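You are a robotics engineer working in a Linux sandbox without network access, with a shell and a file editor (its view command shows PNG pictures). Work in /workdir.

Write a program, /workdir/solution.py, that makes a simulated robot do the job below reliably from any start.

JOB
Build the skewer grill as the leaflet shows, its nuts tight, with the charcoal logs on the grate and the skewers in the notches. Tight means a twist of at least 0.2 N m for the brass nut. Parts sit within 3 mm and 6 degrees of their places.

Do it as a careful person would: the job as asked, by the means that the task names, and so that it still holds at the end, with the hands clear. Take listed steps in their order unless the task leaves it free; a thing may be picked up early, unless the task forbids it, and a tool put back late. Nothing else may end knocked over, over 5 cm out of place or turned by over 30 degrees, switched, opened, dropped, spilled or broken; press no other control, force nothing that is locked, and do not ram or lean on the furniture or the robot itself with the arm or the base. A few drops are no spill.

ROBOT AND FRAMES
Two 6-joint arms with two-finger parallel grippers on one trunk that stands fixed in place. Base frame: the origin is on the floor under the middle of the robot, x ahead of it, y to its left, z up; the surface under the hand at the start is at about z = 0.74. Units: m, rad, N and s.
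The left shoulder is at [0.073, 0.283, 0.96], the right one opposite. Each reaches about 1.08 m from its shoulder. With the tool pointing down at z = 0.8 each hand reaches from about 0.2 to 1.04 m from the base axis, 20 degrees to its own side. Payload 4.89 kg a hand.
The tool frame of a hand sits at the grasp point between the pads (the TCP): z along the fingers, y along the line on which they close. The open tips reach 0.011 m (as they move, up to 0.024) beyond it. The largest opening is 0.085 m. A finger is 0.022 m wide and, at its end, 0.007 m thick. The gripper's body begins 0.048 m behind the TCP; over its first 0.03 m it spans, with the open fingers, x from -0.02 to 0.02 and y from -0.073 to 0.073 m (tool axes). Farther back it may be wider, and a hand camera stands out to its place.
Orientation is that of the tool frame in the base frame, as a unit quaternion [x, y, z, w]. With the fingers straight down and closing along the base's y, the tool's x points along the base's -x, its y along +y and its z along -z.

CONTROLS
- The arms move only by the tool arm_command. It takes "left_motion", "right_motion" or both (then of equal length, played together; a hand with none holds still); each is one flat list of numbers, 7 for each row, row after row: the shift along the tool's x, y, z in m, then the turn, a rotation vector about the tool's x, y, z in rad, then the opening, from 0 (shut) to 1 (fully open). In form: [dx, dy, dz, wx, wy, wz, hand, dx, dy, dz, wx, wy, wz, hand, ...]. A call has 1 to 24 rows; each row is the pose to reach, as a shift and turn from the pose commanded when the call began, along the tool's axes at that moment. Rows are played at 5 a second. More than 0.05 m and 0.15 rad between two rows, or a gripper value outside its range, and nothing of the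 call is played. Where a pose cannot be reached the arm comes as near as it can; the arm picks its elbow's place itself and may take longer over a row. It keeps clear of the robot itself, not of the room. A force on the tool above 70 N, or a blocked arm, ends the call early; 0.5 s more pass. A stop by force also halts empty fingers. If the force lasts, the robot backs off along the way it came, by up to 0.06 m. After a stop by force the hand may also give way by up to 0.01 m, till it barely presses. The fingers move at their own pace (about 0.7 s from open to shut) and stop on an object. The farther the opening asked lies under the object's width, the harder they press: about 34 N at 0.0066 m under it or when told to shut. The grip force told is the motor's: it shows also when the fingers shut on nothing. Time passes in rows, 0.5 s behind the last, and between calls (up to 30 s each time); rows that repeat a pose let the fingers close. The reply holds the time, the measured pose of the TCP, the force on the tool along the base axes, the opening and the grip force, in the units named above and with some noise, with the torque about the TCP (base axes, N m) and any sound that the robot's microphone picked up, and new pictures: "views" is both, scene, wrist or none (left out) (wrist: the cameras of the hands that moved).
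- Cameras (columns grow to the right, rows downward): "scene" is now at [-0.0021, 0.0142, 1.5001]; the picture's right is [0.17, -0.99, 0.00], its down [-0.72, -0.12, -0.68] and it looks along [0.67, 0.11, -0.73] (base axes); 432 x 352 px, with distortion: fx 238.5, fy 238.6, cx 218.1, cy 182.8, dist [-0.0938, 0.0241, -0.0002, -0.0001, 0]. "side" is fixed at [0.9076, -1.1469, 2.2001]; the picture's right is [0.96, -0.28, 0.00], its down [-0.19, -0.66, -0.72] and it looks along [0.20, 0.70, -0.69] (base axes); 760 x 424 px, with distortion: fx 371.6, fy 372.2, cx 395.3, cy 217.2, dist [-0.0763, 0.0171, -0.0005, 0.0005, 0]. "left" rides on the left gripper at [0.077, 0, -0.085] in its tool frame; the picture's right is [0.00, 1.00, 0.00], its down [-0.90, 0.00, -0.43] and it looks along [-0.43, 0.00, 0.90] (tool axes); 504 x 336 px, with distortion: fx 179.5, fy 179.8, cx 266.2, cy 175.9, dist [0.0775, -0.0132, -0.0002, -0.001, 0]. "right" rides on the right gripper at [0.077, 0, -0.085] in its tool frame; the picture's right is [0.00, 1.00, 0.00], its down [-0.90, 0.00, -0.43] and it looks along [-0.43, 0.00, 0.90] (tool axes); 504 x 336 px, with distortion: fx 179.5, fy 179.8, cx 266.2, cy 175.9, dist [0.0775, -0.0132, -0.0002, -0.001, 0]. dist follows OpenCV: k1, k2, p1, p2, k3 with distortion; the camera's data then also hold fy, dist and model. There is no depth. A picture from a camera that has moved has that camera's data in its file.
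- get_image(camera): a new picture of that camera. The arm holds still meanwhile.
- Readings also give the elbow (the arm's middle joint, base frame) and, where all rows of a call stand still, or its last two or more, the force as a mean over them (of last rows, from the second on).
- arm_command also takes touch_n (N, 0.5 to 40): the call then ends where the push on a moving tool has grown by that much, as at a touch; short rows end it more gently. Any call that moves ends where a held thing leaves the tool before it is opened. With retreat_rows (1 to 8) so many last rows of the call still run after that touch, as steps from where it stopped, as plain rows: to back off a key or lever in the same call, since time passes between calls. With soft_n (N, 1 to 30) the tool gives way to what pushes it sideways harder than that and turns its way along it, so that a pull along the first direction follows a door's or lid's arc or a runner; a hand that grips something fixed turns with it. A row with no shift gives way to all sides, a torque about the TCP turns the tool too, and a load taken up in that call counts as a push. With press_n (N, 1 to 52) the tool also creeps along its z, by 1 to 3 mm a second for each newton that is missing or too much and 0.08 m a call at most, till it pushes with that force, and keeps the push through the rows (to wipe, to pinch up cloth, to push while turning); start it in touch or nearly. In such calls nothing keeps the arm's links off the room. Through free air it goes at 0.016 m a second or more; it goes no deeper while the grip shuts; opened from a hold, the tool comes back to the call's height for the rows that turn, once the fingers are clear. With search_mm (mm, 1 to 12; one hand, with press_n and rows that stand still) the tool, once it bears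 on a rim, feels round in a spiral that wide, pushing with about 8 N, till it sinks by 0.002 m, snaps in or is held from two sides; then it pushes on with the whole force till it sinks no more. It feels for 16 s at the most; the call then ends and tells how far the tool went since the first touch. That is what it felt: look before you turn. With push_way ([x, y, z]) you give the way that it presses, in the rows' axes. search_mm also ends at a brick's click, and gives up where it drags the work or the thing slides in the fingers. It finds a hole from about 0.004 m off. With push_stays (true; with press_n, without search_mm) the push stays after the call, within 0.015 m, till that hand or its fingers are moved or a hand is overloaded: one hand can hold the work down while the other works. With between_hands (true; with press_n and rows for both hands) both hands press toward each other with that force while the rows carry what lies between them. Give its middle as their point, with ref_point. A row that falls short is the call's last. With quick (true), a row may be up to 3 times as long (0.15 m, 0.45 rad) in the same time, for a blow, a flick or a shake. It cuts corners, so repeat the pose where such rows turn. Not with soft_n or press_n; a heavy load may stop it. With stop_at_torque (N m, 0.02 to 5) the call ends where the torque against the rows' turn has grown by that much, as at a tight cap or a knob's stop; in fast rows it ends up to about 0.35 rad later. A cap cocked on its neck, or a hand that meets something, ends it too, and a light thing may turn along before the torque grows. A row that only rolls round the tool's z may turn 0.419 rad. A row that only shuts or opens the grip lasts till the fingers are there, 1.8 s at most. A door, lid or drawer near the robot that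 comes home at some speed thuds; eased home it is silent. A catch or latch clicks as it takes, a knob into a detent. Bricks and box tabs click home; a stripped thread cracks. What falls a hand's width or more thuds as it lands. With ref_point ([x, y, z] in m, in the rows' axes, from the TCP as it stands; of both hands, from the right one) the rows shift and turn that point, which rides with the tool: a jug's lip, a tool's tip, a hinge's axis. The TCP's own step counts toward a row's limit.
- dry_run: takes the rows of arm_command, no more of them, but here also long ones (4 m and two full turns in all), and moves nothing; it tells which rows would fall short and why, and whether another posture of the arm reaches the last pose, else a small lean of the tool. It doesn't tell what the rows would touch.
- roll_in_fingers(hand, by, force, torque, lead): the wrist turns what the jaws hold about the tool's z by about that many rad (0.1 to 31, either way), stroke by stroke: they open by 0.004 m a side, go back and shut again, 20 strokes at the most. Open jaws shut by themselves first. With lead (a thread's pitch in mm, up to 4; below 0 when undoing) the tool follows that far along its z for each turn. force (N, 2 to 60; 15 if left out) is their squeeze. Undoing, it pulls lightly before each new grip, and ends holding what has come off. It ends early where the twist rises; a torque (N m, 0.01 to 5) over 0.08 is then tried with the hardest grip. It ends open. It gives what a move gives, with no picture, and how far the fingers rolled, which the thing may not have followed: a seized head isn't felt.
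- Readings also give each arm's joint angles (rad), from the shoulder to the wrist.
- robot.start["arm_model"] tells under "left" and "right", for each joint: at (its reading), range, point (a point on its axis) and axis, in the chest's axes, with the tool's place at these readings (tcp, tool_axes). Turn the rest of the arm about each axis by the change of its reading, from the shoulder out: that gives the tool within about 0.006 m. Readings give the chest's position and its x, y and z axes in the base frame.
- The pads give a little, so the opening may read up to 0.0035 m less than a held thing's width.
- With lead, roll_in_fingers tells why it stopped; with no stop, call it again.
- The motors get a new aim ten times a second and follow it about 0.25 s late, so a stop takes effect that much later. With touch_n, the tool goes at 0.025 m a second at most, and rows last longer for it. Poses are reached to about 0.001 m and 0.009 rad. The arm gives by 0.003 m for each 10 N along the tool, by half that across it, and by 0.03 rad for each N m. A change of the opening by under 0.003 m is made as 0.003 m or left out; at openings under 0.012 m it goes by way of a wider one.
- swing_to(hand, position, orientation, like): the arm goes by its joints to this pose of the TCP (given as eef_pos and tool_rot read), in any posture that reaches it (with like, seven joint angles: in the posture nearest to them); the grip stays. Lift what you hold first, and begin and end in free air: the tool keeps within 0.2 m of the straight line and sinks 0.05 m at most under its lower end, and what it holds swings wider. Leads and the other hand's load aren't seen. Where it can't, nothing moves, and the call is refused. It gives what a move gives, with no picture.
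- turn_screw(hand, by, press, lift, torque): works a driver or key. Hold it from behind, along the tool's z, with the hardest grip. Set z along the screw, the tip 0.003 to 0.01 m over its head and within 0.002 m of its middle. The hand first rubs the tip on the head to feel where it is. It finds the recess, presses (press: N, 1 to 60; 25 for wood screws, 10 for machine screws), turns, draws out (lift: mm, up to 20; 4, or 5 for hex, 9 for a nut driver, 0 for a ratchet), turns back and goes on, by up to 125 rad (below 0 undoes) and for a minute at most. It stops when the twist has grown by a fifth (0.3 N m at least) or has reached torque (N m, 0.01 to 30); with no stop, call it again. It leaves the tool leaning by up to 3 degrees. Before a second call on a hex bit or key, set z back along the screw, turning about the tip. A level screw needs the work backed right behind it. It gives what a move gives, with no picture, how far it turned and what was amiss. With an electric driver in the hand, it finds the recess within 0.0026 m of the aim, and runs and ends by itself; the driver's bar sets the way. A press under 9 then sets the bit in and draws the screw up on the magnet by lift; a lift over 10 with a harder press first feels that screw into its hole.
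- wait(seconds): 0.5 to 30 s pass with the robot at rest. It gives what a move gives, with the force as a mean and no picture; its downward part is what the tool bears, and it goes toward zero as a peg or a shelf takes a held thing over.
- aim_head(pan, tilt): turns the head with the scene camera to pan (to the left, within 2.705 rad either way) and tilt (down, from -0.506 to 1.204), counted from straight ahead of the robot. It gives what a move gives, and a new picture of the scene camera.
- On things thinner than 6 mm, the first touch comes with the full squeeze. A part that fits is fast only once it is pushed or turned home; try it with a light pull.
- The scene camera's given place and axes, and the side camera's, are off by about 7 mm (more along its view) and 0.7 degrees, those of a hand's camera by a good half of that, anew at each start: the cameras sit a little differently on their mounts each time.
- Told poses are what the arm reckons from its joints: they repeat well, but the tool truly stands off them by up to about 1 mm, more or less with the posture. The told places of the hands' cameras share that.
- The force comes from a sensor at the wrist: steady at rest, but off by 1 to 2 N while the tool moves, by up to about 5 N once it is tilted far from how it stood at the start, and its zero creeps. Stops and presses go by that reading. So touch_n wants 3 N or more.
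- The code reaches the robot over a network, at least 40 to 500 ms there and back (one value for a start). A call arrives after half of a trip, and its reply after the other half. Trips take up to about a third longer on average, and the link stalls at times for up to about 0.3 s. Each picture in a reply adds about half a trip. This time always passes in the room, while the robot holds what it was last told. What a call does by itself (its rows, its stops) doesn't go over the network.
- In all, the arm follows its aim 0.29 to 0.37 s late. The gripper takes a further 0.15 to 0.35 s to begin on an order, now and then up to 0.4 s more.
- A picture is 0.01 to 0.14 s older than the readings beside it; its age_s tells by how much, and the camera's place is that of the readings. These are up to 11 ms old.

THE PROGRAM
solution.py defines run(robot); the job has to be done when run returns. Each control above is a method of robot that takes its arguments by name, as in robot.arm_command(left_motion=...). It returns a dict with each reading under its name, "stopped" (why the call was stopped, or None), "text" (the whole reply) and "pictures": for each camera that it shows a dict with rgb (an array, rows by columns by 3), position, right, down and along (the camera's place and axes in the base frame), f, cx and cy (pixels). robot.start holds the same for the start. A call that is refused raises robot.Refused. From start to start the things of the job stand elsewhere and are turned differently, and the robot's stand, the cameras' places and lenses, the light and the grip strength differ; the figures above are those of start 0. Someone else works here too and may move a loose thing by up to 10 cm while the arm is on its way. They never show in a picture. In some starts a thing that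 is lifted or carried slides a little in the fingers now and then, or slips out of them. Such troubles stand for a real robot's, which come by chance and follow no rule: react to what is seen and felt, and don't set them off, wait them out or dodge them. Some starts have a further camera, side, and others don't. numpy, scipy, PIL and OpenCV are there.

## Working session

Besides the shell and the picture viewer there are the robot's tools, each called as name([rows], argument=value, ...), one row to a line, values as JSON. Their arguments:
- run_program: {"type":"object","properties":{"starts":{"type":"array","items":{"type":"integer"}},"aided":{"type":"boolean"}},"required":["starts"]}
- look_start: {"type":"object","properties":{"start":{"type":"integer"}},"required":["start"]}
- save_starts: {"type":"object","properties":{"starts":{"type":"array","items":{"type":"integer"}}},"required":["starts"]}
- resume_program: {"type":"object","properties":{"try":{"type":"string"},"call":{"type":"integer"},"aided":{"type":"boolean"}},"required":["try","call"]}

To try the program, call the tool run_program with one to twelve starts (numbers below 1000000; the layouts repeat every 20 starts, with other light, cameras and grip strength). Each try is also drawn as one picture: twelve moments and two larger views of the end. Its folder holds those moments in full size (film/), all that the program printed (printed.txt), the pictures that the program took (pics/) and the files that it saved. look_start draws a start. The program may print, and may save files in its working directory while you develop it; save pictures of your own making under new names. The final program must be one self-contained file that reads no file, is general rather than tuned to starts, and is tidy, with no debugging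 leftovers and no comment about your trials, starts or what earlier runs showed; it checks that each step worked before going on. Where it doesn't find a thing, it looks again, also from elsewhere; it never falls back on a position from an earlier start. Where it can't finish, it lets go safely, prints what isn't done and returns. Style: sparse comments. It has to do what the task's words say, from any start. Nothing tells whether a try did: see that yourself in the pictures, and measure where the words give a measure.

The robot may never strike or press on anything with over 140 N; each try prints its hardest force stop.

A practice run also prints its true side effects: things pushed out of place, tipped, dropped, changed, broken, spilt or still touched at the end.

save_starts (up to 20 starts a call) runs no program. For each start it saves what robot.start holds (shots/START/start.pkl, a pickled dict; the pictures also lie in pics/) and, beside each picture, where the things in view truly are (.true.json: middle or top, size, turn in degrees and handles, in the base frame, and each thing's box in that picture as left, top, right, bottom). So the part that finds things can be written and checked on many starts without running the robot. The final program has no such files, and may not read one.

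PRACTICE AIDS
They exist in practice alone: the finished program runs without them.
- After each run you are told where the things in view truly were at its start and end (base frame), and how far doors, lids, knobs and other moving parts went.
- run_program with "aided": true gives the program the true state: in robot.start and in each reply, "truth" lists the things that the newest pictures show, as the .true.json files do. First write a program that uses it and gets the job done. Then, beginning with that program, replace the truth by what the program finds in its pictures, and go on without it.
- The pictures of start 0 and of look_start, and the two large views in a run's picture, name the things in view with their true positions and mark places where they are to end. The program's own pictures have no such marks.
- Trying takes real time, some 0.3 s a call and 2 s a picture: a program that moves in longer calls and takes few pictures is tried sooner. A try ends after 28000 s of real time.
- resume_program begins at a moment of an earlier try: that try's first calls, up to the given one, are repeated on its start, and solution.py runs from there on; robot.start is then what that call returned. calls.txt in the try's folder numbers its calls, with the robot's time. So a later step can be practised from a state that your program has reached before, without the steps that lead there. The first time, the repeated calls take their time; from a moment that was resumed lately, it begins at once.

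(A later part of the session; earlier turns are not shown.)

```bash
cd /workdir && cat src/30_find.py src/40_arm.py
```

```text
# ---------------------------------------------------------------- finding things by colour

BLUE, DARK, GREY, BEIGE, RED, MEAT, BRASS, GREEN, UNSEEN = range(9)

# Class, then mean and spread of ln(R/G), ln(G/B) and ln(brightness), all counted from the table's colour.
COLOURS = [(BLUE, (0.0, 0.0, -0.2), (0.055, 0.05, 0.5)), (DARK, (0.2, 0.15, -0.95), (0.05, 0.05, 0.3)),
           (GREY, (0.22, 0.21, 0.15), (0.05, 0.05, 0.35)), (BEIGE, (0.31, 0.4, 0.0), (0.05, 0.055, 0.45)),
           (BEIGE, (0.23, 0.32, 0.45), (0.05, 0.045, 0.12)), (RED, (0.72, 0.43, -0.3), (0.08, 0.07, 0.5)),
           (MEAT, (0.5, 0.53, 0.0), (0.07, 0.07, 0.4)), (BRASS, (0.38, 0.9, 0.0), (0.08, 0.17, 0.5)),
           (GREEN, (0.05, 0.65, -0.3), (0.1, 0.2, 0.5))]

# Classes of a thing's colour, height of the plan in which it is looked for, and its length and width there.
LOOKS = {'frame': ((DARK,), 28, 295, 141), 'grate': ((DARK, GREY, BEIGE), 12, 225, 58), 'log': ((DARK,), 20, 60, 28),
         'long brick': ((BEIGE,), 57, 116, 18), 'short brick': ((RED,), 57, 89, 18), 'rail': ((GREY, DARK), 5, 296, 22),
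         'nut': ((BRASS,), 12, 22, 22), 'skewer': ((MEAT, GREEN), 20, 78, 22), 'leaflet': ((GREY,), 5, 420, 40),
         'board': ((GREY, BEIGE, MEAT, GREEN), 8, 226, 226)}
# The evidence from which a thing counts as found, where that isn't 0.5.
SURE = {'leaflet': 0.4, 'frame': 0.4, 'board': 0.4, 'long brick': 0.65, 'short brick': 0.6, 'grate': 0.55, 'rail': 0.55}
CELL = 2.5 * MM
WORKTOP = (0.2, 1.25, -0.85, 0.9)


def labels(view):
    if not hasattr(view, 'labels'):
        image = cv2.GaussianBlur(view.rgb.astype(np.float32), (0, 0), 0.7) + 8
        bluish = (image[..., 2] > 1.12 * image[..., 0]) & (image[..., 1] > 1.06 * image[..., 0]) & (image[..., 2] > 80) & (view.free > 0)
        if bluish.mean() > 0.08 or view.camera.blue is None:
            view.camera.blue = np.median(image[bluish], axis=0) if bluish.any() else np.array([115, 140, 170])
        r, g, b = np.log(image / view.camera.blue).astype(np.float32).transpose(2, 0, 1)
        features = np.stack([r - g, g - b, (r + g + b) / 3], -1)
        cost = [(((features - np.float32(mean)) / np.float32(spread)) ** 2).sum(-1) for _, mean, spread in COLOURS]
        view.labels = np.array([c[0] for c in COLOURS], np.uint8)[np.argmin(cost, axis=0)]
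        view.labels[view.free == 0] = UNSEEN
    return view.labels


def plan_view(views, classes, z, area):
    """For each cell of a level plane, the share of the views that show these classes there."""
    x0, x1, y0, y1 = area
    rows, cols = int((x1 - x0) / CELL / 4) + 1, int((y1 - y0) / CELL / 4) + 1
    i, j = np.mgrid[:rows, :cols] * 4 + 1.5
    points = np.stack([x0 + i * CELL, y0 + j * CELL, np.full(i.shape, z)], -1)
    value, trust = np.zeros(9, np.float32), np.full(9, 0.5, np.float32)
    value[list(classes)] = trust[list(classes)] = trust[BLUE] = 1
    trust[UNSEEN] = 0
    total, weight = 0, 0.02
    for view in views:
        pixels, steep = (cv2.resize(a.astype(np.float32), None, fx=4, fy=4)
                         for a in (view.project(points), unit(view.T[:3, 3] - points)[..., 2] ** 3))
        seen = sample(labels(view), pixels, cv2.INTER_NEAREST)
        total, weight = total + value[seen] * steep, weight + trust[seen] * steep
    return total / weight


def table_outline(views):
    blue = cv2.morphologyEx((plan_view(views, (BLUE,), TABLE, WORKTOP) > 0.6).astype(np.uint8), cv2.MORPH_OPEN, np.ones((9, 9)))
    _, parts, stats, _ = cv2.connectedComponentsWithStats(blue)
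    cells = np.argwhere(np.isin(parts, 1 + np.flatnonzero(stats[1:, 4] > 0.2 * stats[1:, 4].max(initial=0))))
    return (cv2.boxPoints(cv2.minAreaRect(cells.astype(np.float32))) * CELL + WORKTOP[::2]).astype(np.float32)


def proposals(kind, rest, views, area, count, allowed, ground):
    """The likeliest places of a kind of thing: rectangles of its colour with none around them."""
    classes, height, length, width = LOOKS[kind]
    if rest != UPRIGHT:
        length, width, height = (SHAPES[kind][rest].high - SHAPES[kind][rest].low) / MM - (0, 0, 3)
    plan = plan_view(views, classes, ground + height * MM, area)
    a, b = length * MM / CELL / 2, width * MM / CELL / 2
    size = int(np.hypot(a, b)) + 7
    i, j = np.mgrid[-size:size + 1, -size:size + 1]
    best, turn = np.full(plan.shape, -1, np.float32), np.zeros(plan.shape)
    for yaw in np.arange(0, np.pi * (2 if kind == 'leaflet' else 1), min(0.25, 2.5 / a)):
        u, v = i * np.cos(yaw) + j * np.sin(yaw), j * np.cos(yaw) - i * np.sin(yaw)
        out = np.maximum(abs(u) - a, abs(v) - b)
        inside, ring = out < -0.3, (out > 0.8) & (out < 5)
        sides, ends = ring & (abs(u) < a) & ((v < 0) | (kind != 'leaflet')), ring & (abs(v) < b)
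        kernel = inside / inside.sum() - 0.7 * sides / sides.sum() - 0.3 * ends / ends.sum()
        score = cv2.filter2D(plan, -1, kernel.astype(np.float32), borderType=cv2.BORDER_CONSTANT)
        turn[score > best] = yaw
        best = np.maximum(best, score)
    found = []
    i, j = np.indices(best.shape)
    best[~allowed(np.stack([area[0] + i * CELL, area[2] + j * CELL], -1))] = -1
    for _ in range(count):
        at = np.unravel_index(best.argmax(), best.shape)
        if best[at] < 0.25:
            break
        yaw = turn[at]
        T = pose((area[0] + at[0] * CELL, area[2] + at[1] * CELL, ground), yaw)
        found.append(Thing(kind, T @ pose((0, -0.02 * (kind == 'leaflet'), 0)), rest))
        u, v = (i - at[0]) * np.cos(yaw) + (j - at[1]) * np.sin(yaw), (j - at[1]) * np.cos(yaw) - (i - at[0]) * np.sin(yaw)
        best[(abs(u) < 1.6 * a) & (abs(v) < 1.6 * b)] = -1
    return found


def within(outline, xy, margin=0.0):
    """Whether points lie inside a convex outline, by at least the margin."""
    inward = unit(np.roll(outline, -1, 0) - outline)[:, ::-1] * (-1, 1)
    inward *= np.sign(inward[0] @ (outline.mean(0) - outline[0]))
    return (xy @ inward.T - (outline * inward).sum(1)).min(-1) > margin


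def evidence(things, views, others):
    """How well the pictures bear things out where they are believed to be: 0 to 1, or None if they are out of sight."""
    colours, edges = [], []
    for view in views:
        gradient = view.gradient()
        for thing in things:
            rest = [t for t in others if t is not thing]
            points = apply(thing.T, thing.shape.inner)
            points = points[unhidden(view, points, rest)]
            e = Edges(thing, view, gradient, rest + [thing])
            if len(points) > 10 and e.rim.sum() > 5:
                colours.append(np.isin(sample(labels(view), view.project(points)[None], cv2.INTER_NEAREST)[0], LOOKS[thing.kind][0]))
                _, _, offset, weight = e.measure(1.5)
                edges.append(((abs(offset) < 1.2) & (weight > 0.15))[e.rim])
    return min(1, 0.15 + np.concatenate(colours).mean()) * np.concatenate(edges).mean() if colours else None


def settle(thing, views, others, slack, reaches=FINE, fallbacks=()):
    """Fits a thing and returns the evidence. A fallback is the evidence under which it is tried, a nudge and a leeway."""
    began = thing.T
    fit([thing], views, others, slack, reaches)
    best, score = thing.T, evidence([thing], views, others)
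    for bar, nudge, wider in fallbacks:
        if score is not None and score < bar:
            thing.T = began @ nudge
            fit([thing], views, others, wider, WIDE)
            trial = evidence([thing], views, others) or 0
            if trial > score + 0.12:
                best, score = thing.T, trial
    thing.T = best
    return score


def nearest_views(views, thing):
    return sorted(views, key=lambda v: np.linalg.norm(v.T[:3, 3] - thing.middle))[:10]


def guesses(kind, count, views, known, table, area=WORKTOP, rests=(UPRIGHT,)):
    """Rough places on the table or the board where things of a kind seem to lie, apart from those known."""
    def allowed(xy):
        free = within(table, xy, 0.06 if kind in ('leaflet', 'board') else 0.003)
        for thing in known:
            if thing.kind != 'board' or kind == 'board':
                free &= ~within(thing.footprint(), xy, -0.12 if (thing.kind, kind) == ('leaflet', 'board') else -0.005)
        return free

    found = [thing for rest in rests for thing in proposals(kind, rest, views, area, count, allowed, TABLE)]
    for thing, board in itertools.product(found, [t for t in known if t.kind == 'board']):
        thing.T = raised(thing.T, BOARD * MM * within(board.footprint(), thing.middle[:2]))
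    return found


def confirmed(found, count, views, known, table):
    """The best of the guesses that the pictures bear out."""
    scores = {t: settle(t, nearest_views(views, t), known, ON_TABLE, ROUGH) or 0 for t in found}
    note('    confirmed', [(t.kind, t.rest[-4:], *(t.middle * 1000).round().astype(int).tolist(), round(float(s), 2)) for t, s in scores.items() if s > 0.3])  #DBG
    kept = []
    for thing in sorted(found, key=lambda t: -scores[t]):
        if (scores[thing] > SURE.get(thing.kind, 0.5) and within(table, thing.middle[:2])
                and not any(within(t.footprint(), thing.middle[:2], -0.003) for t in kept)):
            kept.append(thing)
    return kept[:count]


def find_point(skewer, views, others):
    """Turns a skewer's axes end for end where the pictures show that its stick tapers at the other end."""
    along, across_ = np.meshgrid(np.r_[77:87, 92:102], np.arange(-6, 6.1, 0.5))
    vote = 0
    for view, end in itertools.product(views, (1, -1)):
        points = apply(skewer.T, np.stack([end * along, across_, np.full(along.shape, 11)], -1) * MM)
        if unhidden(view, points[::12, ::19].reshape(-1, 3), [t for t in others if t is not skewer]).all():
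            red, _, blue = sample(view.rgb, view.project(points)).astype(float).transpose(2, 0, 1)
            wood = (red - blue) - (red - blue)[[0, -1]].mean(0)
            shaft, tip = wood[:, :10].sum(), wood[:, 10:].sum()
            if shaft > 1000:
                vote += end * np.clip(0.58 - tip / shaft, -0.3, 0.3) / np.linalg.norm(view.T[:3, 3] - points[0, 0]) ** 2
    note('    point', vote)  #DBG
    if vote < 0:
        skewer.T = skewer.T @ pose(yaw=np.pi)
    return vote < 0


# ---------------------------------------------------------------- arms

DOWN = np.diag([-1.0, 1.0, -1.0, 1.0])
GRIPPERS = {}
NO_WAY = 100
SPAN = 0.811
WEDGE = Shape([np.vstack([box((-213, 213), (-4, 165), (0,)), box((-213, 213), (148, 165), (272,))])], step=12)


class Trouble(Exception):
    """Something went otherwise than planned; a new look may mend it."""


class Stuck(Exception):
    """The job cannot go on."""


def gripper(opening):
    key = round(opening / 0.002)
    if key not in GRIPPERS:
        GRIPPERS[key] = Shape(finger_solids(key * 0.002) + PALM + HOUSINGS, step=7)
    return GRIPPERS[key]


def clearance(shape, T, things, enough=0.03):
    """The least gap between a shape at T and the things; below zero where they overlap."""
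    least, middle = enough, apply(T, shape.middle)
    for thing in things:
        other = WEDGE if thing.kind == 'leaflet' else thing.shape
        if np.linalg.norm(thing.middle - middle) > shape.radius + other.radius + enough:
            continue
        between = inv(thing.T) @ T
        for solid, points in ((other, apply(between, shape.points)), (shape, apply(inv(between), other.points))):
            points = points[((points > solid.low - enough) & (points < solid.high + enough)).all(1)]
            if len(points):
                least = min(least, -solid.depth(points).max())
    return least


def lean_and_yaw(T):
    up = -T[:3, 2]
    lean = unit(np.cross((0, 0, 1), up)) * np.arccos(np.clip(up[2], -1, 1))
    return lean, yaw_of(twist(np.r_[0, 0, 0, -lean]) @ T @ DOWN)


def tool_pose(xyz, yaw, lean=(0, 0, 0)):
    return twist(np.r_[xyz, lean]) @ pose(yaw=yaw) @ DOWN


def told_tool(reply, side):
    T = pose(reply[side + '_eef_pos'])
    T[:3, :3] = Rotation.from_quat(reply[side + '_tool_rot']).as_matrix()
    return T


class Arm:
    def __init__(self, robot, side):
        self.robot, self.side, self.sign = robot, side, 1 if side == 'left' else -1
        model = robot.start['arm_model'][side]
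        self.base = np.add(robot.start['chest position'], model['point'][0])
        self.camera = Camera(inv(told_tool(robot.start, side)) @ camera_pose(robot.start['pictures'][side]))
        self.grip, self.held, self.hold = STROKE, None, None
        self.read(robot.start)

    def read(self, reply):
        side = self.side
        self.T = told_tool(reply, side)
        self.opening, self.force = reply[side + '_opening'], np.array(reply[side + '_force'])
        self.stopped, self.view = reply['stopped'], None
        picture = (reply.get('pictures') or {}).get(side)
        if picture:
            self.view = View(self.camera, picture, self.T, self.opening)
        if self.held:
            self.held.T = self.T @ self.hold
            if 'left the tool' in (self.stopped or '') or self.opening < 0.0015:
                kind, self.held = self.held.kind, None
                raise Trouble(f'the {kind} has slipped out of the fingers')

    def posture(self, T):
        """The arm's heading, how far it is stretched, and the turn of its last joint, for a tool pose."""
        wrist = T[:3, 3] - 0.242 * T[:3, 2] - self.base
        heading = np.arctan2(wrist[1], wrist[0]) + self.sign * np.arcsin(min(1, 0.134 / np.hypot(*wrist[:2])))
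        c, s = np.cos(heading), np.sin(heading)
        joint = wrist - 0.1 * unit(np.cross(T[:3, 2], (-s, c, 0)))
        return heading, np.hypot(joint @ (c, s, 0), joint[2]), wrap(lean_and_yaw(T)[1] - heading)

    def strain(self, *poses):
        """Zero for easy poses, 1 at the limits of reach, more beyond them."""
        postures = [self.posture(T) for T in poses]
        return max(max(0, (span - 0.7) / (SPAN - 0.702), (0.3 - span) / 0.1, (abs(roll) - 2.6) / 0.33) for _, span, roll in postures)

    def effort(self, T, lift):
        strain = self.strain(T, raised(T, lift))
        return strain ** 2 + NO_WAY * (strain > 1)

    def line(self, A, B, step=0.04):
        (lean_a, _), (lean_b, _) = lean_and_yaw(A), lean_and_yaw(B)
        (head_a, _, roll_a), (head_b, _, roll_b) = self.posture(A), self.posture(B)
        turn = abs(head_b + roll_b - head_a - roll_a) + 0.3 * abs(head_b - head_a) + np.linalg.norm(lean_b - lean_a)
        count = max(np.linalg.norm(B[:3, 3] - A[:3, 3]) / step, turn / 0.13, 1)
        if count <= 1.5:
            shares = np.arange(1, np.ceil(count) + 1) / np.ceil(count)
        else:
            shares = np.cumsum([0.5] + [1] * int(np.ceil(count - 1)) + [0.5])
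        out = []
        for t in shares / shares[-1]:
            xyz, lean = A[:3, 3] + t * (B[:3, 3] - A[:3, 3]), lean_a + t * (lean_b - lean_a)
            heading = self.posture(tool_pose(xyz, 0, lean))[0]
            out.append(self.within_reach(tool_pose(xyz, heading + roll_a + t * (roll_b - roll_a), lean)))
        return out

    def within_reach(self, T):
        for _ in range(3):
            T = pose(max(0, self.posture(T)[1] - SPAN) * unit((self.base - T[:3, 3]) * (1, 1, 0))) @ T
        return T

    def path(self, goals, step=0.04):
        return [T for A, B in zip([self.T] + goals, goals) for T in self.line(A, B, step)]

    def rows(self, poses):
        return [float(x) for T in poses for x in (*untwist(inv(self.T) @ T), self.grip / STROKE)]

    def move(self, *goals, step=0.04, look=False, grip=None):
        if grip is not None:
            self.grip = float(np.clip(grip, 0, STROKE))
        play({self: self.path(list(goals), step) if goals else [self.T]}, look)

    def feel(self, goal, force, look=False):
        """Moves slowly to the goal. Tells whether a touch ended the move."""
        play({self: self.path([goal], 0.005)}, look, touch_n=force)
        return self.stopped is not None

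    def home_in(self, goal):
        """Moves till the ends of the held part lie as the goal has them."""
        ends = apply(self.hold, box(*zip(self.held.shape.low, self.held.shape.high)))
        for _ in range(4):
            self.move(goal)
            if abs(apply(self.T, ends) - apply(goal, ends))[:, :2].max() < 0.5 * MM:
                break

    def roll(self, **options):
        reply = self.robot.roll_in_fingers(hand=self.side, **options)
        self.read(reply)
        self.grip = self.opening
        return reply.get('fingers rolled', 0)


def play(paths, look=False, **options):
    """Plays the arms' paths together. A touch that was asked for ends them early; any other stop is a trouble."""
    count = max(map(len, paths.values())) + look
    for first in range(0, count, 24):
        rows = range(first, min(first + 24, count))
        motions = {arm.side + '_motion': arm.rows([poses[min(i, len(poses) - 1)] for i in rows]) for arm, poses in paths.items()}
        if look and (options or rows[-1] == count - 1):
            options['views'] = 'wrist'
        reply = next(iter(paths)).robot.arm_command(**motions, **options)
        for arm in paths:
            arm.read(reply)
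        if reply['stopped'] and 'touch_n' not in options:
            raise Trouble(f'an arm was stopped: {reply["stopped"]}')
        if reply['stopped']:
            break
```

```bash
cd /workdir && sed -n 1,330p src/50_job.py
```

```text
# ---------------------------------------------------------------- parts, their places and their grips

# Where the parts go, in the leaflet's order and the frame's own axes: mm and a turn.
PLACES = {
    'grate': [(0, 0, FLOOR, 0)],
    'log': [(u, 0, FLOOR + 18, 0) for u in (0, -70.5, 70.5)],
    'long brick': [(u, v, FLOOR, 0) for u in (-63.4, 63.4) for v in (-STUD_V, STUD_V)],
    'short brick': [(u, 0, FLOOR, QUARTER) for u in (-STUD_U, STUD_U)],
    'rail': [(0, v, POST, 0) for v in (-STUD_V, STUD_V)],
    'nut': [(u, v, POST + 5, 0) for u, v in ((STUD_U, STUD_V), (-STUD_U, -STUD_V), (STUD_U, -STUD_V), (-STUD_U, STUD_V))],
    'skewer': [(u, 0, POST + 2, QUARTER) for u in NOTCHES],
}

# Height over its seat at which a part meets its guides, height under which it has gone in, and the shift allowed: mm.
FITS = {'grate': (9, 4, 4), 'log': (2, 4, 2.3), 'long brick': (60, 8, 4), 'short brick': (60, 8, 4), 'rail': (17, 6, 4),
        'nut': (12, 9, 4), 'skewer': (10, 3, 2.3)}

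# Width between the pads, then heights of the finger tips and shifts along the part, the best first: mm.
GRIPS = {
    ('grate', UPRIGHT): (58, (10.5,), (-35, 35, -55, 55)), ('log', UPRIGHT): (32, (5, 9), (0, -12, 12)),
    ('long brick', UPRIGHT): (18, (35, 47), (0, -15, 15, -30, 30)), ('short brick', UPRIGHT): (18, (35, 47), (0, -15, 15)),
    ('rail', UPRIGHT): (4, (7,), (-46, 46, 0)), ('nut', UPRIGHT): (25, (3,), (0,)), ('skewer', UPRIGHT): (4, (5,), (80, -80)),
    ('log', ON_END): (32, (35,), (8,)), ('nut', ON_SIDE): (25, (6,), (6,)), ('nut', UPSIDE_DOWN): (25, (2,), (5,)),
    ('long brick', ON_SIDE): (60, (2.5,), (20, 0, 40)), ('long brick', ON_END): (18, (85,), (15,)),
    ('short brick', ON_SIDE): (60, (2.5,), (15, 0, 30)), ('short brick', ON_END): (18, (58,), (15,)),
}

# A grasp is the tool's pose in the part's axes; a take adds the arm, the opening, and a slight lean that the grip undoes.
Grasp = collections.namedtuple('Grasp', 'cost T width lean')
Take = collections.namedtuple('Take', 'cost arm grasp opening approach')


def seat_of(place):
    return pose(np.array(place[:3]) * MM, place[3])


def turns_of(kind, rest=UPRIGHT):
    count = 2 if kind != 'nut' else 1 if rest == ON_SIDE else 12
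    return [pose(yaw=a) for a in np.arange(count) * 2 * np.pi / count]


def pinch(shift, width, tips, lean, flip=0.0):
    """The tool's pose in a part's axes, leaning about the line on which the fingers close."""
    tip = np.array([shift - 11 * np.cos(lean) * np.sin(2 * lean), 0, tips + 11 * abs(np.sin(lean))]) * MM
    return pose(tip, pitch=lean) @ pose((0, 0, tip_reach(width * MM)), flip) @ DOWN


def grasps_of(kind, rest):
    """Upright parts are taken from above; the others aslant, so that the hand can stand them on another side."""
    if (kind, rest) not in GRIPS:
        return []
    width, heights, shifts = GRIPS[kind, rest]
    leans, flips = ((0, -15, 15, -30, 30), (0,)) if rest == UPRIGHT else ((45, 38, 52), (0, np.pi))
    grasps = [Grasp(((lean - leans[0]) / 15) ** 2 + abs(shift - shifts[0]) / 35 + 2 * (tips != heights[0]),
                    turn @ pinch(shift, width, tips, np.radians(lean), flip), width * MM, lean)
              for turn, tips, shift, lean, flip in itertools.product(turns_of(kind, rest), heights, shifts, leans, flips)]
    return sorted(grasps, key=lambda grasp: grasp.cost)


def hand_gap(T, opening, things):
    """The room round the hand at a pose; the table counts only where the hand all but touches it."""
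    hand = gripper(opening)
    return clearance(hand, T, things) if hand.lowest(T) > TABLE + 0.0015 else -1


# ---------------------------------------------------------------- the job

SURVEY = [(0.52, 0.15, 0, 0), (0.72, 0.15, 0, 0), (0.80, 0.38, 50, 10), (0.76, 0.58, -50, 0),
          (0.60, 0.40, -100, 15), (0.50, 0.55, -20, -10), (0.60, 0.42, 80, 10), (0.66, 0.36, 0, 20)]
HIGH = 1.05
CLEAR = TABLE + 0.135
TIGHT = 0.32

NEAR_FRAME = leeway(5, 5, 0.3, 1e-4, 1e-4, 0.03)
GRIPPED = leeway(3, 1, 0.1, 5e-4, 1e-3, 0.02)
HELD = leeway(0.1, 0.2, 0.1, 5e-4, 1e-3, 0.004)
SEATED = leeway(5, 5, 0.2, 0.002, 0.002, 0.1)

# Where a part that did not go in is tried next: along and across it in mm, and a turn.
TRIALS = [(0, 0, 0), (0, 0, 0), (1.2, 0, 0), (-1.2, 0, 0), (0, 1.2, 0), (0, -1.2, 0), (0, 0, 0.008), (0, 0, -0.008)]


class Job:
    def __init__(self, robot):
        self.robot = robot
        self.arms = [Arm(robot, 'left'), Arm(robot, 'right')]
        self.fixtures, self.loose, self.placed = {}, [], {}
        self.table = self.frame_began = None
        self.active, self.failures = self.arms[0], []

    @property
    def frame(self):
        return self.fixtures['frame']

    def scene(self, *without):
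        things = [*self.fixtures.values(), *self.loose, *self.placed.values()] + [arm.held for arm in self.arms if arm.held]
        return [t for t in things if t not in without]

    def open_places(self, kind):
        return [place for place in PLACES[kind] if (kind, place) not in self.placed]

    def missing(self, kind):
        return len(self.open_places(kind)) - sum(t.kind == kind for t in self.loose)

    def next_kind(self):
        return next((kind for kind in PLACES if self.open_places(kind)), None)

    # -------- getting about

    @staticmethod
    def parking(arm):
        return tool_pose((0.45, 0.6 * arm.sign, 1.1), 0)

    def park(self, arm):
        if np.linalg.norm(arm.T[:3, 3] - self.parking(arm)[:3, 3]) > 0.02:
            arm.move(*self.route(arm, self.parking(arm)))

    def route(self, arm, goal):
        """Up, across and down to the goal, round the leaflet if it is in the way."""
        carried = [(gripper(arm.opening), np.eye(4))] + [(arm.held.shape, arm.hold) for _ in [0] if arm.held]
        things, best = self.scene(arm.held), None
        hang = max(T[2, 3] - shape.lowest(T @ at) for shape, at in carried for T in (arm.T, goal))
        for lift, back in ((0, 0), (0, 0.1), (0.05, 0), (0, 0.2), (0.05, 0.2), (0, 0.3), (0.17, 0)):
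            way = [raised(T, max(0, CLEAR + hang + lift - T[2, 3])) for T in (arm.T, goal)]
            if back:
                x = max(way[0][0, 3], way[1][0, 3]) - back
                way[1:1] = [pose((min(0, x - T[0, 3]), 0, 0)) @ T for T in way]
            poses = [T for A, B in zip(way, way[1:]) for T in arm.line(A, B)]
            gap = min(clearance(shape, T @ at, things) for shape, at in carried for T in poses)
            worth = min(gap, 0.015) - 0.1 * max(0, arm.strain(*poses) - 1)
            if best is None or worth > best[0] + 0.002:
                best = worth, way
            if worth >= 0.015:
                break
        way = [arm.T] + best[1]
        return [B for A, B in zip(way, way[1:]) if not np.allclose(A, B, atol=1e-3) and not np.allclose(B, goal, atol=1e-3)] + [goal]

    def travel(self, arm, goal, **options):
        for other in self.arms:
            if other is not arm:
                self.park(other)
        self.active = arm
        if 'grip' in options and arm.T[2, 3] < CLEAR - 0.005:
            arm.move(raised(arm.T, CLEAR - arm.T[2, 3]))
        arm.move(*self.route(arm, goal), **options)

    # -------- looking

    def look_everywhere(self):
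        left, right = self.arms
        if self.fixtures:
            self.park(self.active)
        play({arm: arm.path([tool_pose((*arm.T[:2, 3], HIGH + 0.03), 0)]) for arm in self.arms})
        views = []
        for x, y, yaw, pitch in SURVEY:
            goal = pose((x, y, HIGH), np.radians(yaw), np.radians(pitch)) @ DOWN
            play({left: left.path([goal]), right: right.path([pose((0, -0.62, 0)) @ goal])}, look=True)
            views += [arm.view for arm in self.arms]
        play({arm: arm.path([self.parking(arm)]) for arm in self.arms})
        return views, WORKTOP

    def look_round(self, spot):
        """Three pictures of a spot, from a little way off to three sides."""
        def poses(arm):
            heading = arm.posture(tool_pose((*spot, 0.97), 0))[0]
            goals = [pose((*spot, 0.97), heading + turn) @ pose((0.01, 0, 0)) @ DOWN for turn in (-1.8, 0, 1.8)]
            return [self.drawn_in(arm, goal) for goal in goals]

        arm = min(self.arms, key=lambda a: a.strain(tool_pose((*spot, 0.97), 0)) + 0.5 * (a is not self.active))
        views = []
        for goal in poses(arm)[::1 if arm.posture(arm.T)[2] < 0 else -1]:
            self.travel(arm, goal, look=True, grip=STROKE)
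            views.append(arm.view)
        return views, (spot[0] - 0.22, spot[0] + 0.22, spot[1] - 0.22, spot[1] + 0.22)

    def drawn_in(self, arm, goal):
        """The goal, moved toward the robot as far as reach and the leaflet call for."""
        back = unit((arm.base - goal[:3, 3]) * (1, 1, 0))
        for _ in range(15):
            if arm.posture(goal)[1] > 0.79 or clearance(gripper(STROKE), goal, self.fixtures.values()) < 0.02:
                goal = pose(0.02 * back) @ goal
        return goal

    def survey(self):
        views, area = self.look_everywhere()
        self.table = table_outline(views)
        rough = []
        for kind in ('leaflet', 'frame', 'board', 'grate', 'rail', 'short brick', 'long brick', 'log'):
            rough += guesses(kind, len(PLACES.get(kind, [0])), views, rough, self.table)
        fit([t for t in rough if t.kind not in ('grate', 'board')], views, rough, cameras=[arm.camera for arm in self.arms],
            reaches=(6, 6, 5, 5, 4, 4, 3, 3, 2, 2, 1.5, 1))
        self.take_stock(views, area)
        self.frame_began = self.frame.T[:3, 3]
        for arm in self.arms:
            self.calibrate(arm, [v for v in views if v.camera is arm.camera])

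    def calibrate(self, arm, views):
        """Finds how a hand camera sits, from close pictures of the frame with the wrist turned five ways."""
        spot = (*self.frame.T[:2, 3] + (-0.03, 0.09 * arm.sign), 0.92)
        for turn in (2.6, 1.3, 0, -1.3, -2.6):
            self.travel(arm, self.drawn_in(arm, tool_pose(spot, arm.posture(tool_pose(spot, 0))[0] + turn)), look=True)
            views.append(arm.view)
        steady = [t for t in self.scene() if t.kind in ('frame', 'long brick', 'short brick', 'rail', 'log')]
        fit(steady, views, self.scene(), cameras=[arm.camera], reaches=(3, 2, 2, 1.5, 1, 1, 1, 1))
        note('camera', arm.side, untwist(arm.camera.error) * 1000, 'frame', self.frame.T[:2, 3] * 1000)  #DBG

    def take_stock(self, views, area):
        """Checks what is believed to lie in an area against new pictures, and looks there for what is missing."""
        def in_area(thing):
            x, y, _ = thing.middle
            return area[0] + 0.03 < x < area[1] - 0.03 and area[2] + 0.03 < y < area[3] - 0.03

        def stays(thing):
            began = thing.T
            score = settle(thing, nearest_views(views, thing), self.scene(), ON_TABLE, ROUGH)
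            note('    stays', thing.kind, untwist(inv(began) @ thing.T) * 1000, score)  #DBG
            if score is None or score < 0.6:
                thing.T = began
            return score is None or score >= 0.4

        for kind in ('leaflet', 'frame', 'board'):
            old = self.fixtures.get(kind)
            if old is None or (in_area(old) and not (self.frame_stays(nearest_views(views, old)) if kind == 'frame' else stays(old))):
                self.find_fixture(kind, views, area)
        if 'frame' not in self.fixtures:
            raise Trouble('the frame is not in sight')
        self.loose = [t for t in self.loose if not in_area(t) or stays(t)]
        if in_area(self.frame):
            self.inspect(nearest_views(views, self.frame))
        for kind in ('grate', 'rail', 'short brick', 'long brick', 'log', 'skewer', 'nut'):
            if self.missing(kind) > 0:
                rests = (UPRIGHT,) if self.frame_began is None else SHAPES[kind]
                found = guesses(kind, self.missing(kind) + 2, views, self.scene(), self.table, area, rests)
                for part in confirmed(found, self.missing(kind), views, self.scene(), self.table):
                    self.loose.append(part)
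                    if kind == 'skewer':
                        find_point(part, views, self.scene())

    def find_fixture(self, kind, views, area):
        old = self.fixtures.get(kind)
        known = [t for t in self.fixtures.values() if t is not old]
        for new in confirmed(guesses(kind, 3, views, known, self.table, area), 1, views, known, self.table):
            self.fixtures[kind] = new
            if old and kind == 'frame':
                new.T = max((new.T @ turn for turn in turns_of(kind)), key=lambda T: T[:3, 0] @ old.T[:3, 0])
                self.carry_placed(old.T)

    def carry_placed(self, frame_was):
        for part in self.placed.values():
            part.T = self.frame.T @ inv(frame_was) @ part.T

    def uncovered(self):
        """The kinds whose placed parts can still be taken out again."""
        kinds = {kind for kind, _ in self.placed}
        covers = {'grate': 'log', 'log': 'skewer', 'long brick': 'rail', 'short brick': 'rail', 'rail': 'nut', 'nut': 'nut'}
        return [kind for kind in kinds if covers.get(kind) not in kinds]

    def misfit(self, part, place):
        """A part's shift and turn from its place."""
        off = min((untwist(inv(self.frame.T @ seat_of(place) @ turn) @ part.T) for turn in turns_of(part.kind)), key=lambda x: abs(x[5]))
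        return off * (1, 1, 1, part.kind != 'skewer', 1, part.kind != 'nut')

    def inspect(self, views):
        """Placed parts that are not seen in their places count as loose again, or as missing."""
        for (kind, place), part in list(self.placed.items()):
            if kind in self.uncovered():
                part.T = max((self.frame.T @ seat_of(place) @ turn for turn in turns_of(kind)), key=lambda T: T[:3, 0] @ part.T[:3, 0])
                score = settle(part, views, self.scene(), SEATED, ROUGH, [(0.7, np.eye(4), ASKEW)])
                off = self.misfit(part, place)
                note('  sits', kind, place[:2], off * 1000, score)  #DBG
                if score is not None and (score < 0.35 or np.hypot(*off[:2]) > FITS[kind][2] * MM or off[2] > 0.003 or abs(off[3:]).max() > 0.08):
                    note('UNPLACED', kind, place)  #DBG
                    del self.placed[kind, place]
                    self.loose += [part] * int(score > 0.5)

    def frame_stays(self, views):
        """Fits the frame, together with the finished steps that give good edges. Tells whether it was there."""
        frame, began = self.frame, self.frame.T
        seats = {part: inv(began) @ part.T for part in self.placed.values()}
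        riders = [t for t in seats if t.kind in ('grate', 'long brick', 'short brick', 'rail') and not self.open_places(t.kind)]
        frame.T = pose((*began[:2, 3], TABLE), yaw_of(began))
        self.carry_placed(began)
        fit([frame], views, self.scene(), NEAR_FRAME, riders=riders)
        score = evidence([frame, *riders], views, self.scene())
        note('  frame', untwist(inv(began) @ frame.T) * 1000, score)  #DBG
        there = score is None or score > 0.45
        frame.T = frame.T if there else began
        for part, seat in seats.items():
            part.T = frame.T @ seat
        return there

    def sight_frame(self, arm):
        if not self.frame_stays([arm.view]):
            raise Trouble('the frame is not where it was')

    def sight_held(self, arm):
        """Once lifted, a part mostly slides down in the fingers, or swings about them if it is held off its middle."""
        pads = inv(arm.hold)[:3, 3]
        sliding = leeway(0.1, 0.2, 5, 5e-4, 0.003 + abs(pads[0]), 0.004, pads)
        loose = leeway(5, 0.3, 10, 1e-3, 0.2, 0.01, pads)
        fallbacks = [(0.85, pose((0, 0, -drop)), sliding) for drop in (0.002, 0.007, 0.012) if arm.held.kind != 'skewer']
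        fallbacks += [(0.5, pose(pads, pitch=swing) @ pose(-pads), loose) for swing in (0, 0.2, -0.2, 0.45, -0.45)]
        score = settle(arm.held, [arm.view], (), HELD, FINE[2:], fallbacks)
        note('  held', untwist(inv(arm.hold) @ inv(arm.T) @ arm.held.T) * 1000, score, 'F', arm.force, 'open', arm.opening * 1000)  #DBG
        if score is not None and score < 0.35:
            arm.held.T = arm.T @ arm.hold
            raise Trouble(f'the {arm.held.kind} does not sit in the fingers as it should')
        arm.hold = inv(arm.T) @ arm.held.T

    def search(self, kind, spot):
        """Looks at a spot, then at the frame, then everywhere, till a part of the kind is at hand."""
        for look in (lambda: self.look_round(spot), lambda: self.look_round(self.frame.T[:2, 3]), self.look_everywhere):
            self.take_stock(*look())
            if kind is None or self.missing(kind) <= 0:
                return

    # -------- choosing what to do

    def ways_to_take(self, part):
        """The takes that the arms can make of a part, the cheapest first."""
        others, takes = self.scene(part), []
        for grasp, arm in itertools.product(grasps_of(part.kind, part.rest), self.arms):
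            if len(takes) > 24 and grasp.cost > min(take.cost for take in takes) + 3:
                break
            for roll in (0, 0.05, -0.05, 0.1, -0.1, 0.15, -0.15):
                approach = pose(roll=roll) @ grasp.T
                tool = part.T @ approach
                cost = grasp.cost + arm.effort(tool, 0.045) + 20 * abs(roll) + 0.3 * (arm is not self.active)
```

```bash
cd /workdir && sed -n 330,640p src/50_job.py
```

```text
                cost = grasp.cost + arm.effort(tool, 0.045) + 20 * abs(roll) + 0.3 * (arm is not self.active)
                spares = [spare for spare in (0.03, 0.02, 0.012, 0.007) if spare > 2.5 * abs(roll) * part.shape.high[2]]
                if cost < NO_WAY and spares and hand_gap(tool, grasp.width, ()) > 0:
                    gap, opening = max((min(hand_gap(tool, min(STROKE, grasp.width + spare), others), spare / 2, 0.01),
                                        min(STROKE, grasp.width + spare)) for spare in spares)
                    if gap > 0.001:
                        eye = apply(raised(tool, 0.03), arm.camera.mount[:3, 3])
                        cost += 4 * (1 - gap / 0.01) ** 2 + 2 * hidden_from(eye, apply(part.T, part.shape.inner[:30]), others).mean()
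                        cost += 3 * sum(np.allclose(T, tool, atol=0.03) for T in self.failures)
                        takes.append(Take(cost, arm, grasp, opening, approach))
                        break
                elif arm.posture(tool)[1] > 0.86:
                    break
        return sorted(takes, key=lambda take: take.cost)

    def seats(self, kind, place):
        """The ways round in which a part may sit; the skewers all point the same way."""
        seats = [seat_of(place) @ turn for turn in turns_of(kind)]
        skewers = [t for t in self.placed.values() if t.kind == kind == 'skewer']
        return [T for T in seats if all((self.frame.T @ T)[:3, 0] @ t.T[:3, 0] > 0 for t in skewers[:1])]

    def best_way(self, part, takes, place):
        """The cheapest (cost, take, seat) that brings a part to a place."""
        best = (NO_WAY, None, None)
        for take in takes:
            arm, grasp = take.arm, take.grasp
            if take.cost < best[0] and part.rest == UPRIGHT and not (part.kind == 'nut' and grasp.lean):
                for seat in self.seats(part.kind, place):
                    tool = self.frame.T @ seat @ grasp.T
                    roll = arm.posture(tool)[2]
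                    cost = take.cost + arm.effort(tool, (FITS[part.kind][0] + 5) * MM)
                    cost += 0.1 * abs(roll) + 0.1 * abs(roll - arm.posture(part.T @ grasp.T)[2])
                    if cost < best[0] and hand_gap(tool, grasp.width + 0.008, self.scene(part)) > 0.001:
                        best = (cost, take, seat)
        return best

    def free_spots(self, shape, *keep_clear):
        """Level poses on the table with room round a shape: (cost, pose), the best first."""
        x, y = np.mgrid[0.3:1.0:0.005, -0.7:0.7:0.005]
        free = within(self.table, np.stack([x, y], -1), 0.01)
        for thing in self.scene(self.active.held) + list(keep_clear):
            free &= ~within(thing.footprint(), np.stack([x, y], -1), -0.03 * (thing.kind == 'leaflet'))
        room = cv2.distanceTransform(np.pad(free[1:-1, 1:-1], 1).astype(np.uint8), cv2.DIST_L2, 3) * 0.005
        outline = box(np.linspace(shape.low[0], shape.high[0], 9), (shape.low[1], shape.high[1]), (0,))
        spots = np.stack([x[::6, ::6].ravel(), y[::6, ::6].ravel()], -1)
        found = []
        for yaw in np.arange(12) * np.pi / 6:
            cells = ((spots[:, None] + apply(pose(yaw=yaw), outline)[:, :2] - (0.3, -0.7)) / 0.005).round().astype(int)
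            least = room[tuple(np.clip(cells, 0, np.array(room.shape) - 1).T)].min(0)
            cost = 4 * (1 - np.minimum(least / 0.06, 1)) ** 2 + 3 * np.linalg.norm(spots - (0.55, 0), axis=1)
            found += [(cost[i], pose((*spots[i], TABLE), yaw)) for i in np.flatnonzero(least > 0.012)]
        return sorted(found, key=lambda spot: spot[0])

    def resting_place(self, arm, part, grasp, spots):
        """The cheapest (cost, pose) in which to lay a part down: upright, or one step nearer to it."""
        tumble = np.cross(unit(-grasp[:3, 2] * (1, 1, 0)), (0, 0, QUARTER)) * (part.rest != UPRIGHT)
        turn = twist(np.r_[0, 0, 0, tumble]) @ pose(-part.shape.middle)
        turn = raised(turn, -part.shape.lowest(turn))
        best, others = (NO_WAY, None), self.scene(part)
        for cost, spot in spots[:400]:
            tool = spot @ turn @ grasp
            cost += arm.effort(tool, 0.1) + 3 * sum(np.allclose(T, tool, atol=0.05) for T in self.failures)
            if (cost < best[0] and clearance(part.shape, spot @ turn, others) > 0.012
                    and hand_gap(raised(tool, 0.003), GRIPS[part.kind, part.rest][0] * MM + 0.01, others) > 0.006):
                best = cost, spot @ turn
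        return best

    def fetch(self, kind):
        """Brings one part of a kind to its place, or to where it can be taken better."""
        parts, places = [t for t in self.loose if t.kind == kind], self.open_places(kind)
        takes = {part: list(self.ways_to_take(part)) for part in parts}
        ways = {(part, place): self.best_way(part, takes[part], place) for part in parts for place in places}
        pairs = min((list(zip(parts, order)) for order in itertools.permutations(places)), key=lambda ps: sum(ways[p][0] for p in ps))
        part, place = min(pairs, key=lambda p: ways[p][0] - 2 * NO_WAY * within(self.frame.footprint(), p[0].middle[:2]))
        cost, take, seat = ways[part, place]
        if take is None:
            return self.make_way(part, takes[part])
        note('choose', kind, part.T[:2, 3] * 1000, place[:2], cost, take.arm.side, 'lean', take.grasp.lean, 'gcost', take.grasp.cost, 'open', take.opening * 1000, 'roll', untwist(take.approach @ inv(take.grasp.T))[3])  #DBG
        self.take(part, take)
        self.put(take.arm, place, seat)

    def make_way(self, part, takes):
        """Shifts a part that cannot go straight to its place, or else the neighbour that hems it in."""
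        if takes:
            return self.shift(part, takes)
        gaps = {t: clearance(part.shape, part.T, [t], 0.1) for t in self.loose if t is not part}
        for neighbour in sorted(gaps, key=gaps.get)[:2]:
            takes = self.ways_to_take(neighbour)
            if takes and gaps[neighbour] < 0.06:
                return self.shift(neighbour, takes)
        raise Stuck(f'a {part.kind} lies where no hand can take it')

    def shift(self, part, takes, *keep_clear):
        """Lays a part down again in the open, where both arms reach it, and a step nearer to upright."""
        spots = self.free_spots(part.shape, *keep_clear)
        ways = [(take, *self.resting_place(take.arm, part, take.grasp.T, spots)) for take in takes[:8]]
        take, cost, goal = min(ways, key=lambda way: way[0].cost + way[1], default=(None, None, None))
        if goal is None:
            raise Stuck(f'a {part.kind} cannot be moved out of the way')
        note('shift', part.kind, part.rest, part.T[:3, 3] * 1000, 'to', goal[:3, 3] * 1000, cost, take.arm.side, 'lean', take.grasp.lean)  #DBG
        self.take(part, take)
        self.lay_down(take.arm, goal)
        self.search(part.kind, goal[:2, 3])

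    def pull_needed(self):
        """The least pull on the empty frame, in its own axes, that brings all four studs within easy reach."""
        def worst(pull):
            tools = [self.frame.T @ pose(pull) @ seat_of(place) @ pinch(0, 25, 3, 0) for place in PLACES['nut']]
            return max(min(arm.posture(raised(tool, 0.017))[1] for arm in self.arms) for tool in tools)

        pulls = [np.array(way) * d for d in np.arange(0, 0.043, 0.003) for way in ((1, 0, 0), (-1, 0, 0), (0, 1, 0), (0, -1, 0))]
        allowed = [pull for pull in pulls if np.linalg.norm(apply(self.frame.T, pull) - self.frame_began) < 0.043]
        if worst((0, 0, 0)) < 0.802 or not allowed:
            return None
        pull = min(allowed, key=lambda pull: max(worst(pull), 0.79) + 0.01 * np.linalg.norm(pull))
        return pull if np.linalg.norm(pull) > 0.005 else None

    def draw_frame_near(self, pull):
        """Clears the way, then hooks the shut fingers behind the kerb and draws the frame along the table."""
        moved = Thing('frame', self.frame.T @ pose(pull))
        for thing in self.loose:
            if clearance(thing.shape, thing.T, [moved], 0.1) < min(0.025, clearance(thing.shape, thing.T, [self.frame], 0.1) - 0.005):
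                return self.shift(thing, self.ways_to_take(thing), moved)
        way = unit(pull)
        start = way * (0.099, 0.0155, 0) + (0, 0, (FLOOR + 2.5) * MM + tip_reach(0))
        hooks = [pose(start, np.arctan2(way[1], way[0]) + turn) @ DOWN for turn in (0, np.pi)]
        arm, hook = min(itertools.product(self.arms, hooks), key=lambda pair: pair[0].effort(self.frame.T @ pair[1], 0.08))
        note('pull', pull * 1000, arm.side)  #DBG
        self.travel(arm, raised(self.frame.T @ hook, 0.08), look=True, grip=0)
        self.sight_frame(arm)
        arm.move(raised(self.frame.T @ hook, 0.015), step=0.02)
        if not arm.feel(self.frame.T @ hook, 5):
            arm.feel(self.frame.T @ pose(pull + 0.006 * way) @ hook, 40)
            note('  pulled', arm.stopped, arm.force)  #DBG
            arm.move(pose(-0.006 * self.frame.T[:3, :3] @ way) @ arm.T)
            self.frame.T = self.frame.T @ pose(way * (way @ apply(inv(self.frame.T), arm.T[:3, 3]) - way @ start))
        self.take_stock(*self.look_round(self.frame.T[:2, 3]))

    # -------- taking and putting

    def take(self, part, take):
        _, arm, grasp, opening, approach = take

        def tool(height=0.0):
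            return raised(part.T @ approach, height)

        def sight():
            began = part.T
            score = settle(part, [arm.view], self.scene(), ON_TABLE)
            note('  part', untwist(inv(began) @ part.T) * 1000, score)  #DBG
            if score is not None and score < 0.45:
                self.loose.remove(part)
                raise Trouble(f'the {part.kind} is not where it was')

        self.failures.append(tool())
        tips = gripper(grasp.width).lowest(tool())
        low = apply(part.T, part.shape.corners)[:, 2].max() + 0.015 - tips
        self.travel(arm, tool(max(CLEAR - tips, low + 0.02)), look=True, grip=max(opening, 0.06))
        sight()
        arm.move(tool(low), look=True, grip=opening)
        sight()
        if part.kind == 'skewer' and find_point(part, [arm.view], self.scene()):
            raise Trouble('the skewer points the other way')
        arm.move(tool(low - 0.008))
        if arm.feel(tool(), 6, look=True) and arm.T[2, 3] > tool(0.003)[2, 3]:
            raise Trouble(f'the fingers met something beside the {part.kind}')
        sight()
        arm.move(grip=0, look=True)
        note('  shut', arm.opening * 1000, arm.force, untwist(inv(tool()) @ arm.T) * 1000)  #DBG
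        if not max(0.002, grasp.width - 0.006) < arm.opening < grasp.width + 0.003:
            arm.move(grip=opening)
            raise Trouble(f'the fingers did not close on the {part.kind}')
        part.T = arm.T @ twist(untwist(inv(arm.T) @ tool()) * (1, 0, 1, 0, 1, 0)) @ inv(grasp.T)
        began = part.T  #DBG
        fit([part], [arm.view], self.scene(), GRIPPED, (2, 1.5, 1, 1))
        note('  gripped', untwist(inv(began) @ part.T) * 1000)  #DBG
        self.loose.remove(part)
        arm.held, arm.hold = part, inv(arm.T) @ part.T
        if arm.feel(raised(arm.T, 0.03), 15, look=True):
            self.release(arm)
            raise Trouble(f'the {part.kind} is caught')
        self.sight_held(arm)

    def release(self, arm):
        arm.held = None
        arm.move(grip=arm.opening + 0.008)
        arm.move(raised(arm.T, max(0.05, CLEAR - arm.T[2, 3])), step=0.02)

    def lay_down(self, arm, goal):
        tool = goal @ inv(arm.hold)
        self.travel(arm, raised(tool, 0.07))
        arm.feel(raised(tool, -0.015), 5)
        note('  laid', untwist(inv(goal) @ arm.held.T) * 1000)  #DBG
        if arm.T[2, 3] > tool[2, 3] + 0.025:
            self.failures.append(tool)
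            raise Trouble('something lies where the part was to be laid down')
        self.release(arm)

    def put(self, arm, place, seat):
        part = arm.held
        entry, inside, _ = np.array(FITS[part.kind]) * MM

        def tool(height, trial=(0, 0, 0)):
            return self.frame.T @ seat @ pose((trial[0] * MM, trial[1] * MM, height), trial[2]) @ inv(arm.hold)

        def sight():
            self.sight_held(arm)
            self.sight_frame(arm)

        self.travel(arm, tool(max(entry + 0.015, (STUD + 15 - place[2]) * MM)), look=True)
        sight()
        for trial in TRIALS:
            arm.move(tool(entry + 0.005), step=0.02, look=True)
            sight()
            arm.home_in(tool(entry + 0.003, trial))
            note('  off', self.misfit(part, place) * 1000, trial)  #DBG
            arm.feel(tool(-0.003, trial), 6)
            off = self.misfit(part, place)
            note('  in', arm.stopped, off * 1000, arm.force)  #DBG
            if off[2] < inside:
                break
        else:
            raise Trouble(f'the {part.kind} does not go into its place')
        if part.kind == 'nut':
            self.screw(arm)
        part.T = self.frame.T @ seat
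        self.placed[part.kind, place] = part
        self.release(arm)

    def screw(self, arm):
        """Runs the nut down till the twist rises, which takes some six turns; else it is taken off again."""
        def turn(way, most, **options):
            rolled = 0
            for _ in range(5):
                rolled += abs(arm.roll(by=way * min(31, most + 1 - rolled), lead=way * 1.0, **options))
                note('  screw', arm.stopped, rolled, arm.T[2, 3] * 1000, arm.force, arm.opening * 1000)  #DBG
                if arm.stopped or rolled > most:
                    break
            return rolled

        rolled = turn(1, 55, torque=TIGHT)
        if rolled > 25 and 'twist' in (arm.stopped or ''):
            return
        turn(-1, rolled + 12)
        if abs(arm.opening - 0.024) < 0.003:
            arm.move(grip=0)
        else:
            self.release(arm)
        raise Trouble('the nut did not run down its stud')

    # -------- the whole job

    def recover(self, kind):
        """Frees the hand and looks at what has happened."""
        arm = self.active
        spot = arm.T[:2, 3]
        if arm.held:
            goal = self.resting_place(arm, arm.held, inv(arm.hold), self.free_spots(arm.held.shape))[1]
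            if goal is None:
                raise Stuck(f'there is no room to lay the {arm.held.kind} down')
            self.lay_down(arm, goal)
            self.take_stock(*self.look_round(goal[:2, 3]))
        self.search(kind, spot)

    def build(self):
        self.survey()
        troubled = False
        for _ in range(70):
            kind = self.next_kind()
            try:
                if troubled:
                    self.recover(kind)
                    troubled = False
                elif kind is None:
                    return
                elif not self.placed and self.pull_needed() is not None:
                    self.draw_frame_near(self.pull_needed())
                elif self.missing(kind) == len(self.open_places(kind)):
                    self.search(kind, self.frame.T[:2, 3])
                    if self.missing(kind) == len(self.open_places(kind)):
                        raise Stuck(f'a {kind} cannot be found')
                else:
                    self.fetch(kind)
                    if not self.open_places(kind):
                        self.take_stock(*self.look_round(self.frame.T[:2, 3]))
            except (Trouble, self.robot.Refused) as trouble:
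                note('TROUBLE', trouble, self.active.T[:3, 3] * 1000)  #DBG
                troubled = True

    def finish(self):
        for arm in sorted(self.arms, key=lambda a: a is not self.active):
            if arm.held:
                arm.feel(raised(arm.T, TABLE - 0.01 - arm.held.shape.lowest(arm.held.T)), 5)
                self.release(arm)
            self.park(arm)


def run(robot):
    job = Job(robot)
    try:
        job.build()
    except (Stuck, Trouble, robot.Refused) as reason:
        print(f'Stopped: {reason}.')
    try:
        job.finish()
    except (Trouble, robot.Refused) as reason:
        print(f'The arms are not parked: {reason}.')
    left = [f'{len(job.open_places(kind))} x {kind}' for kind in PLACES if job.open_places(kind)]
    print('Not in place: ' + ', '.join(left) + '.' if left else 'The grill is built.')
```

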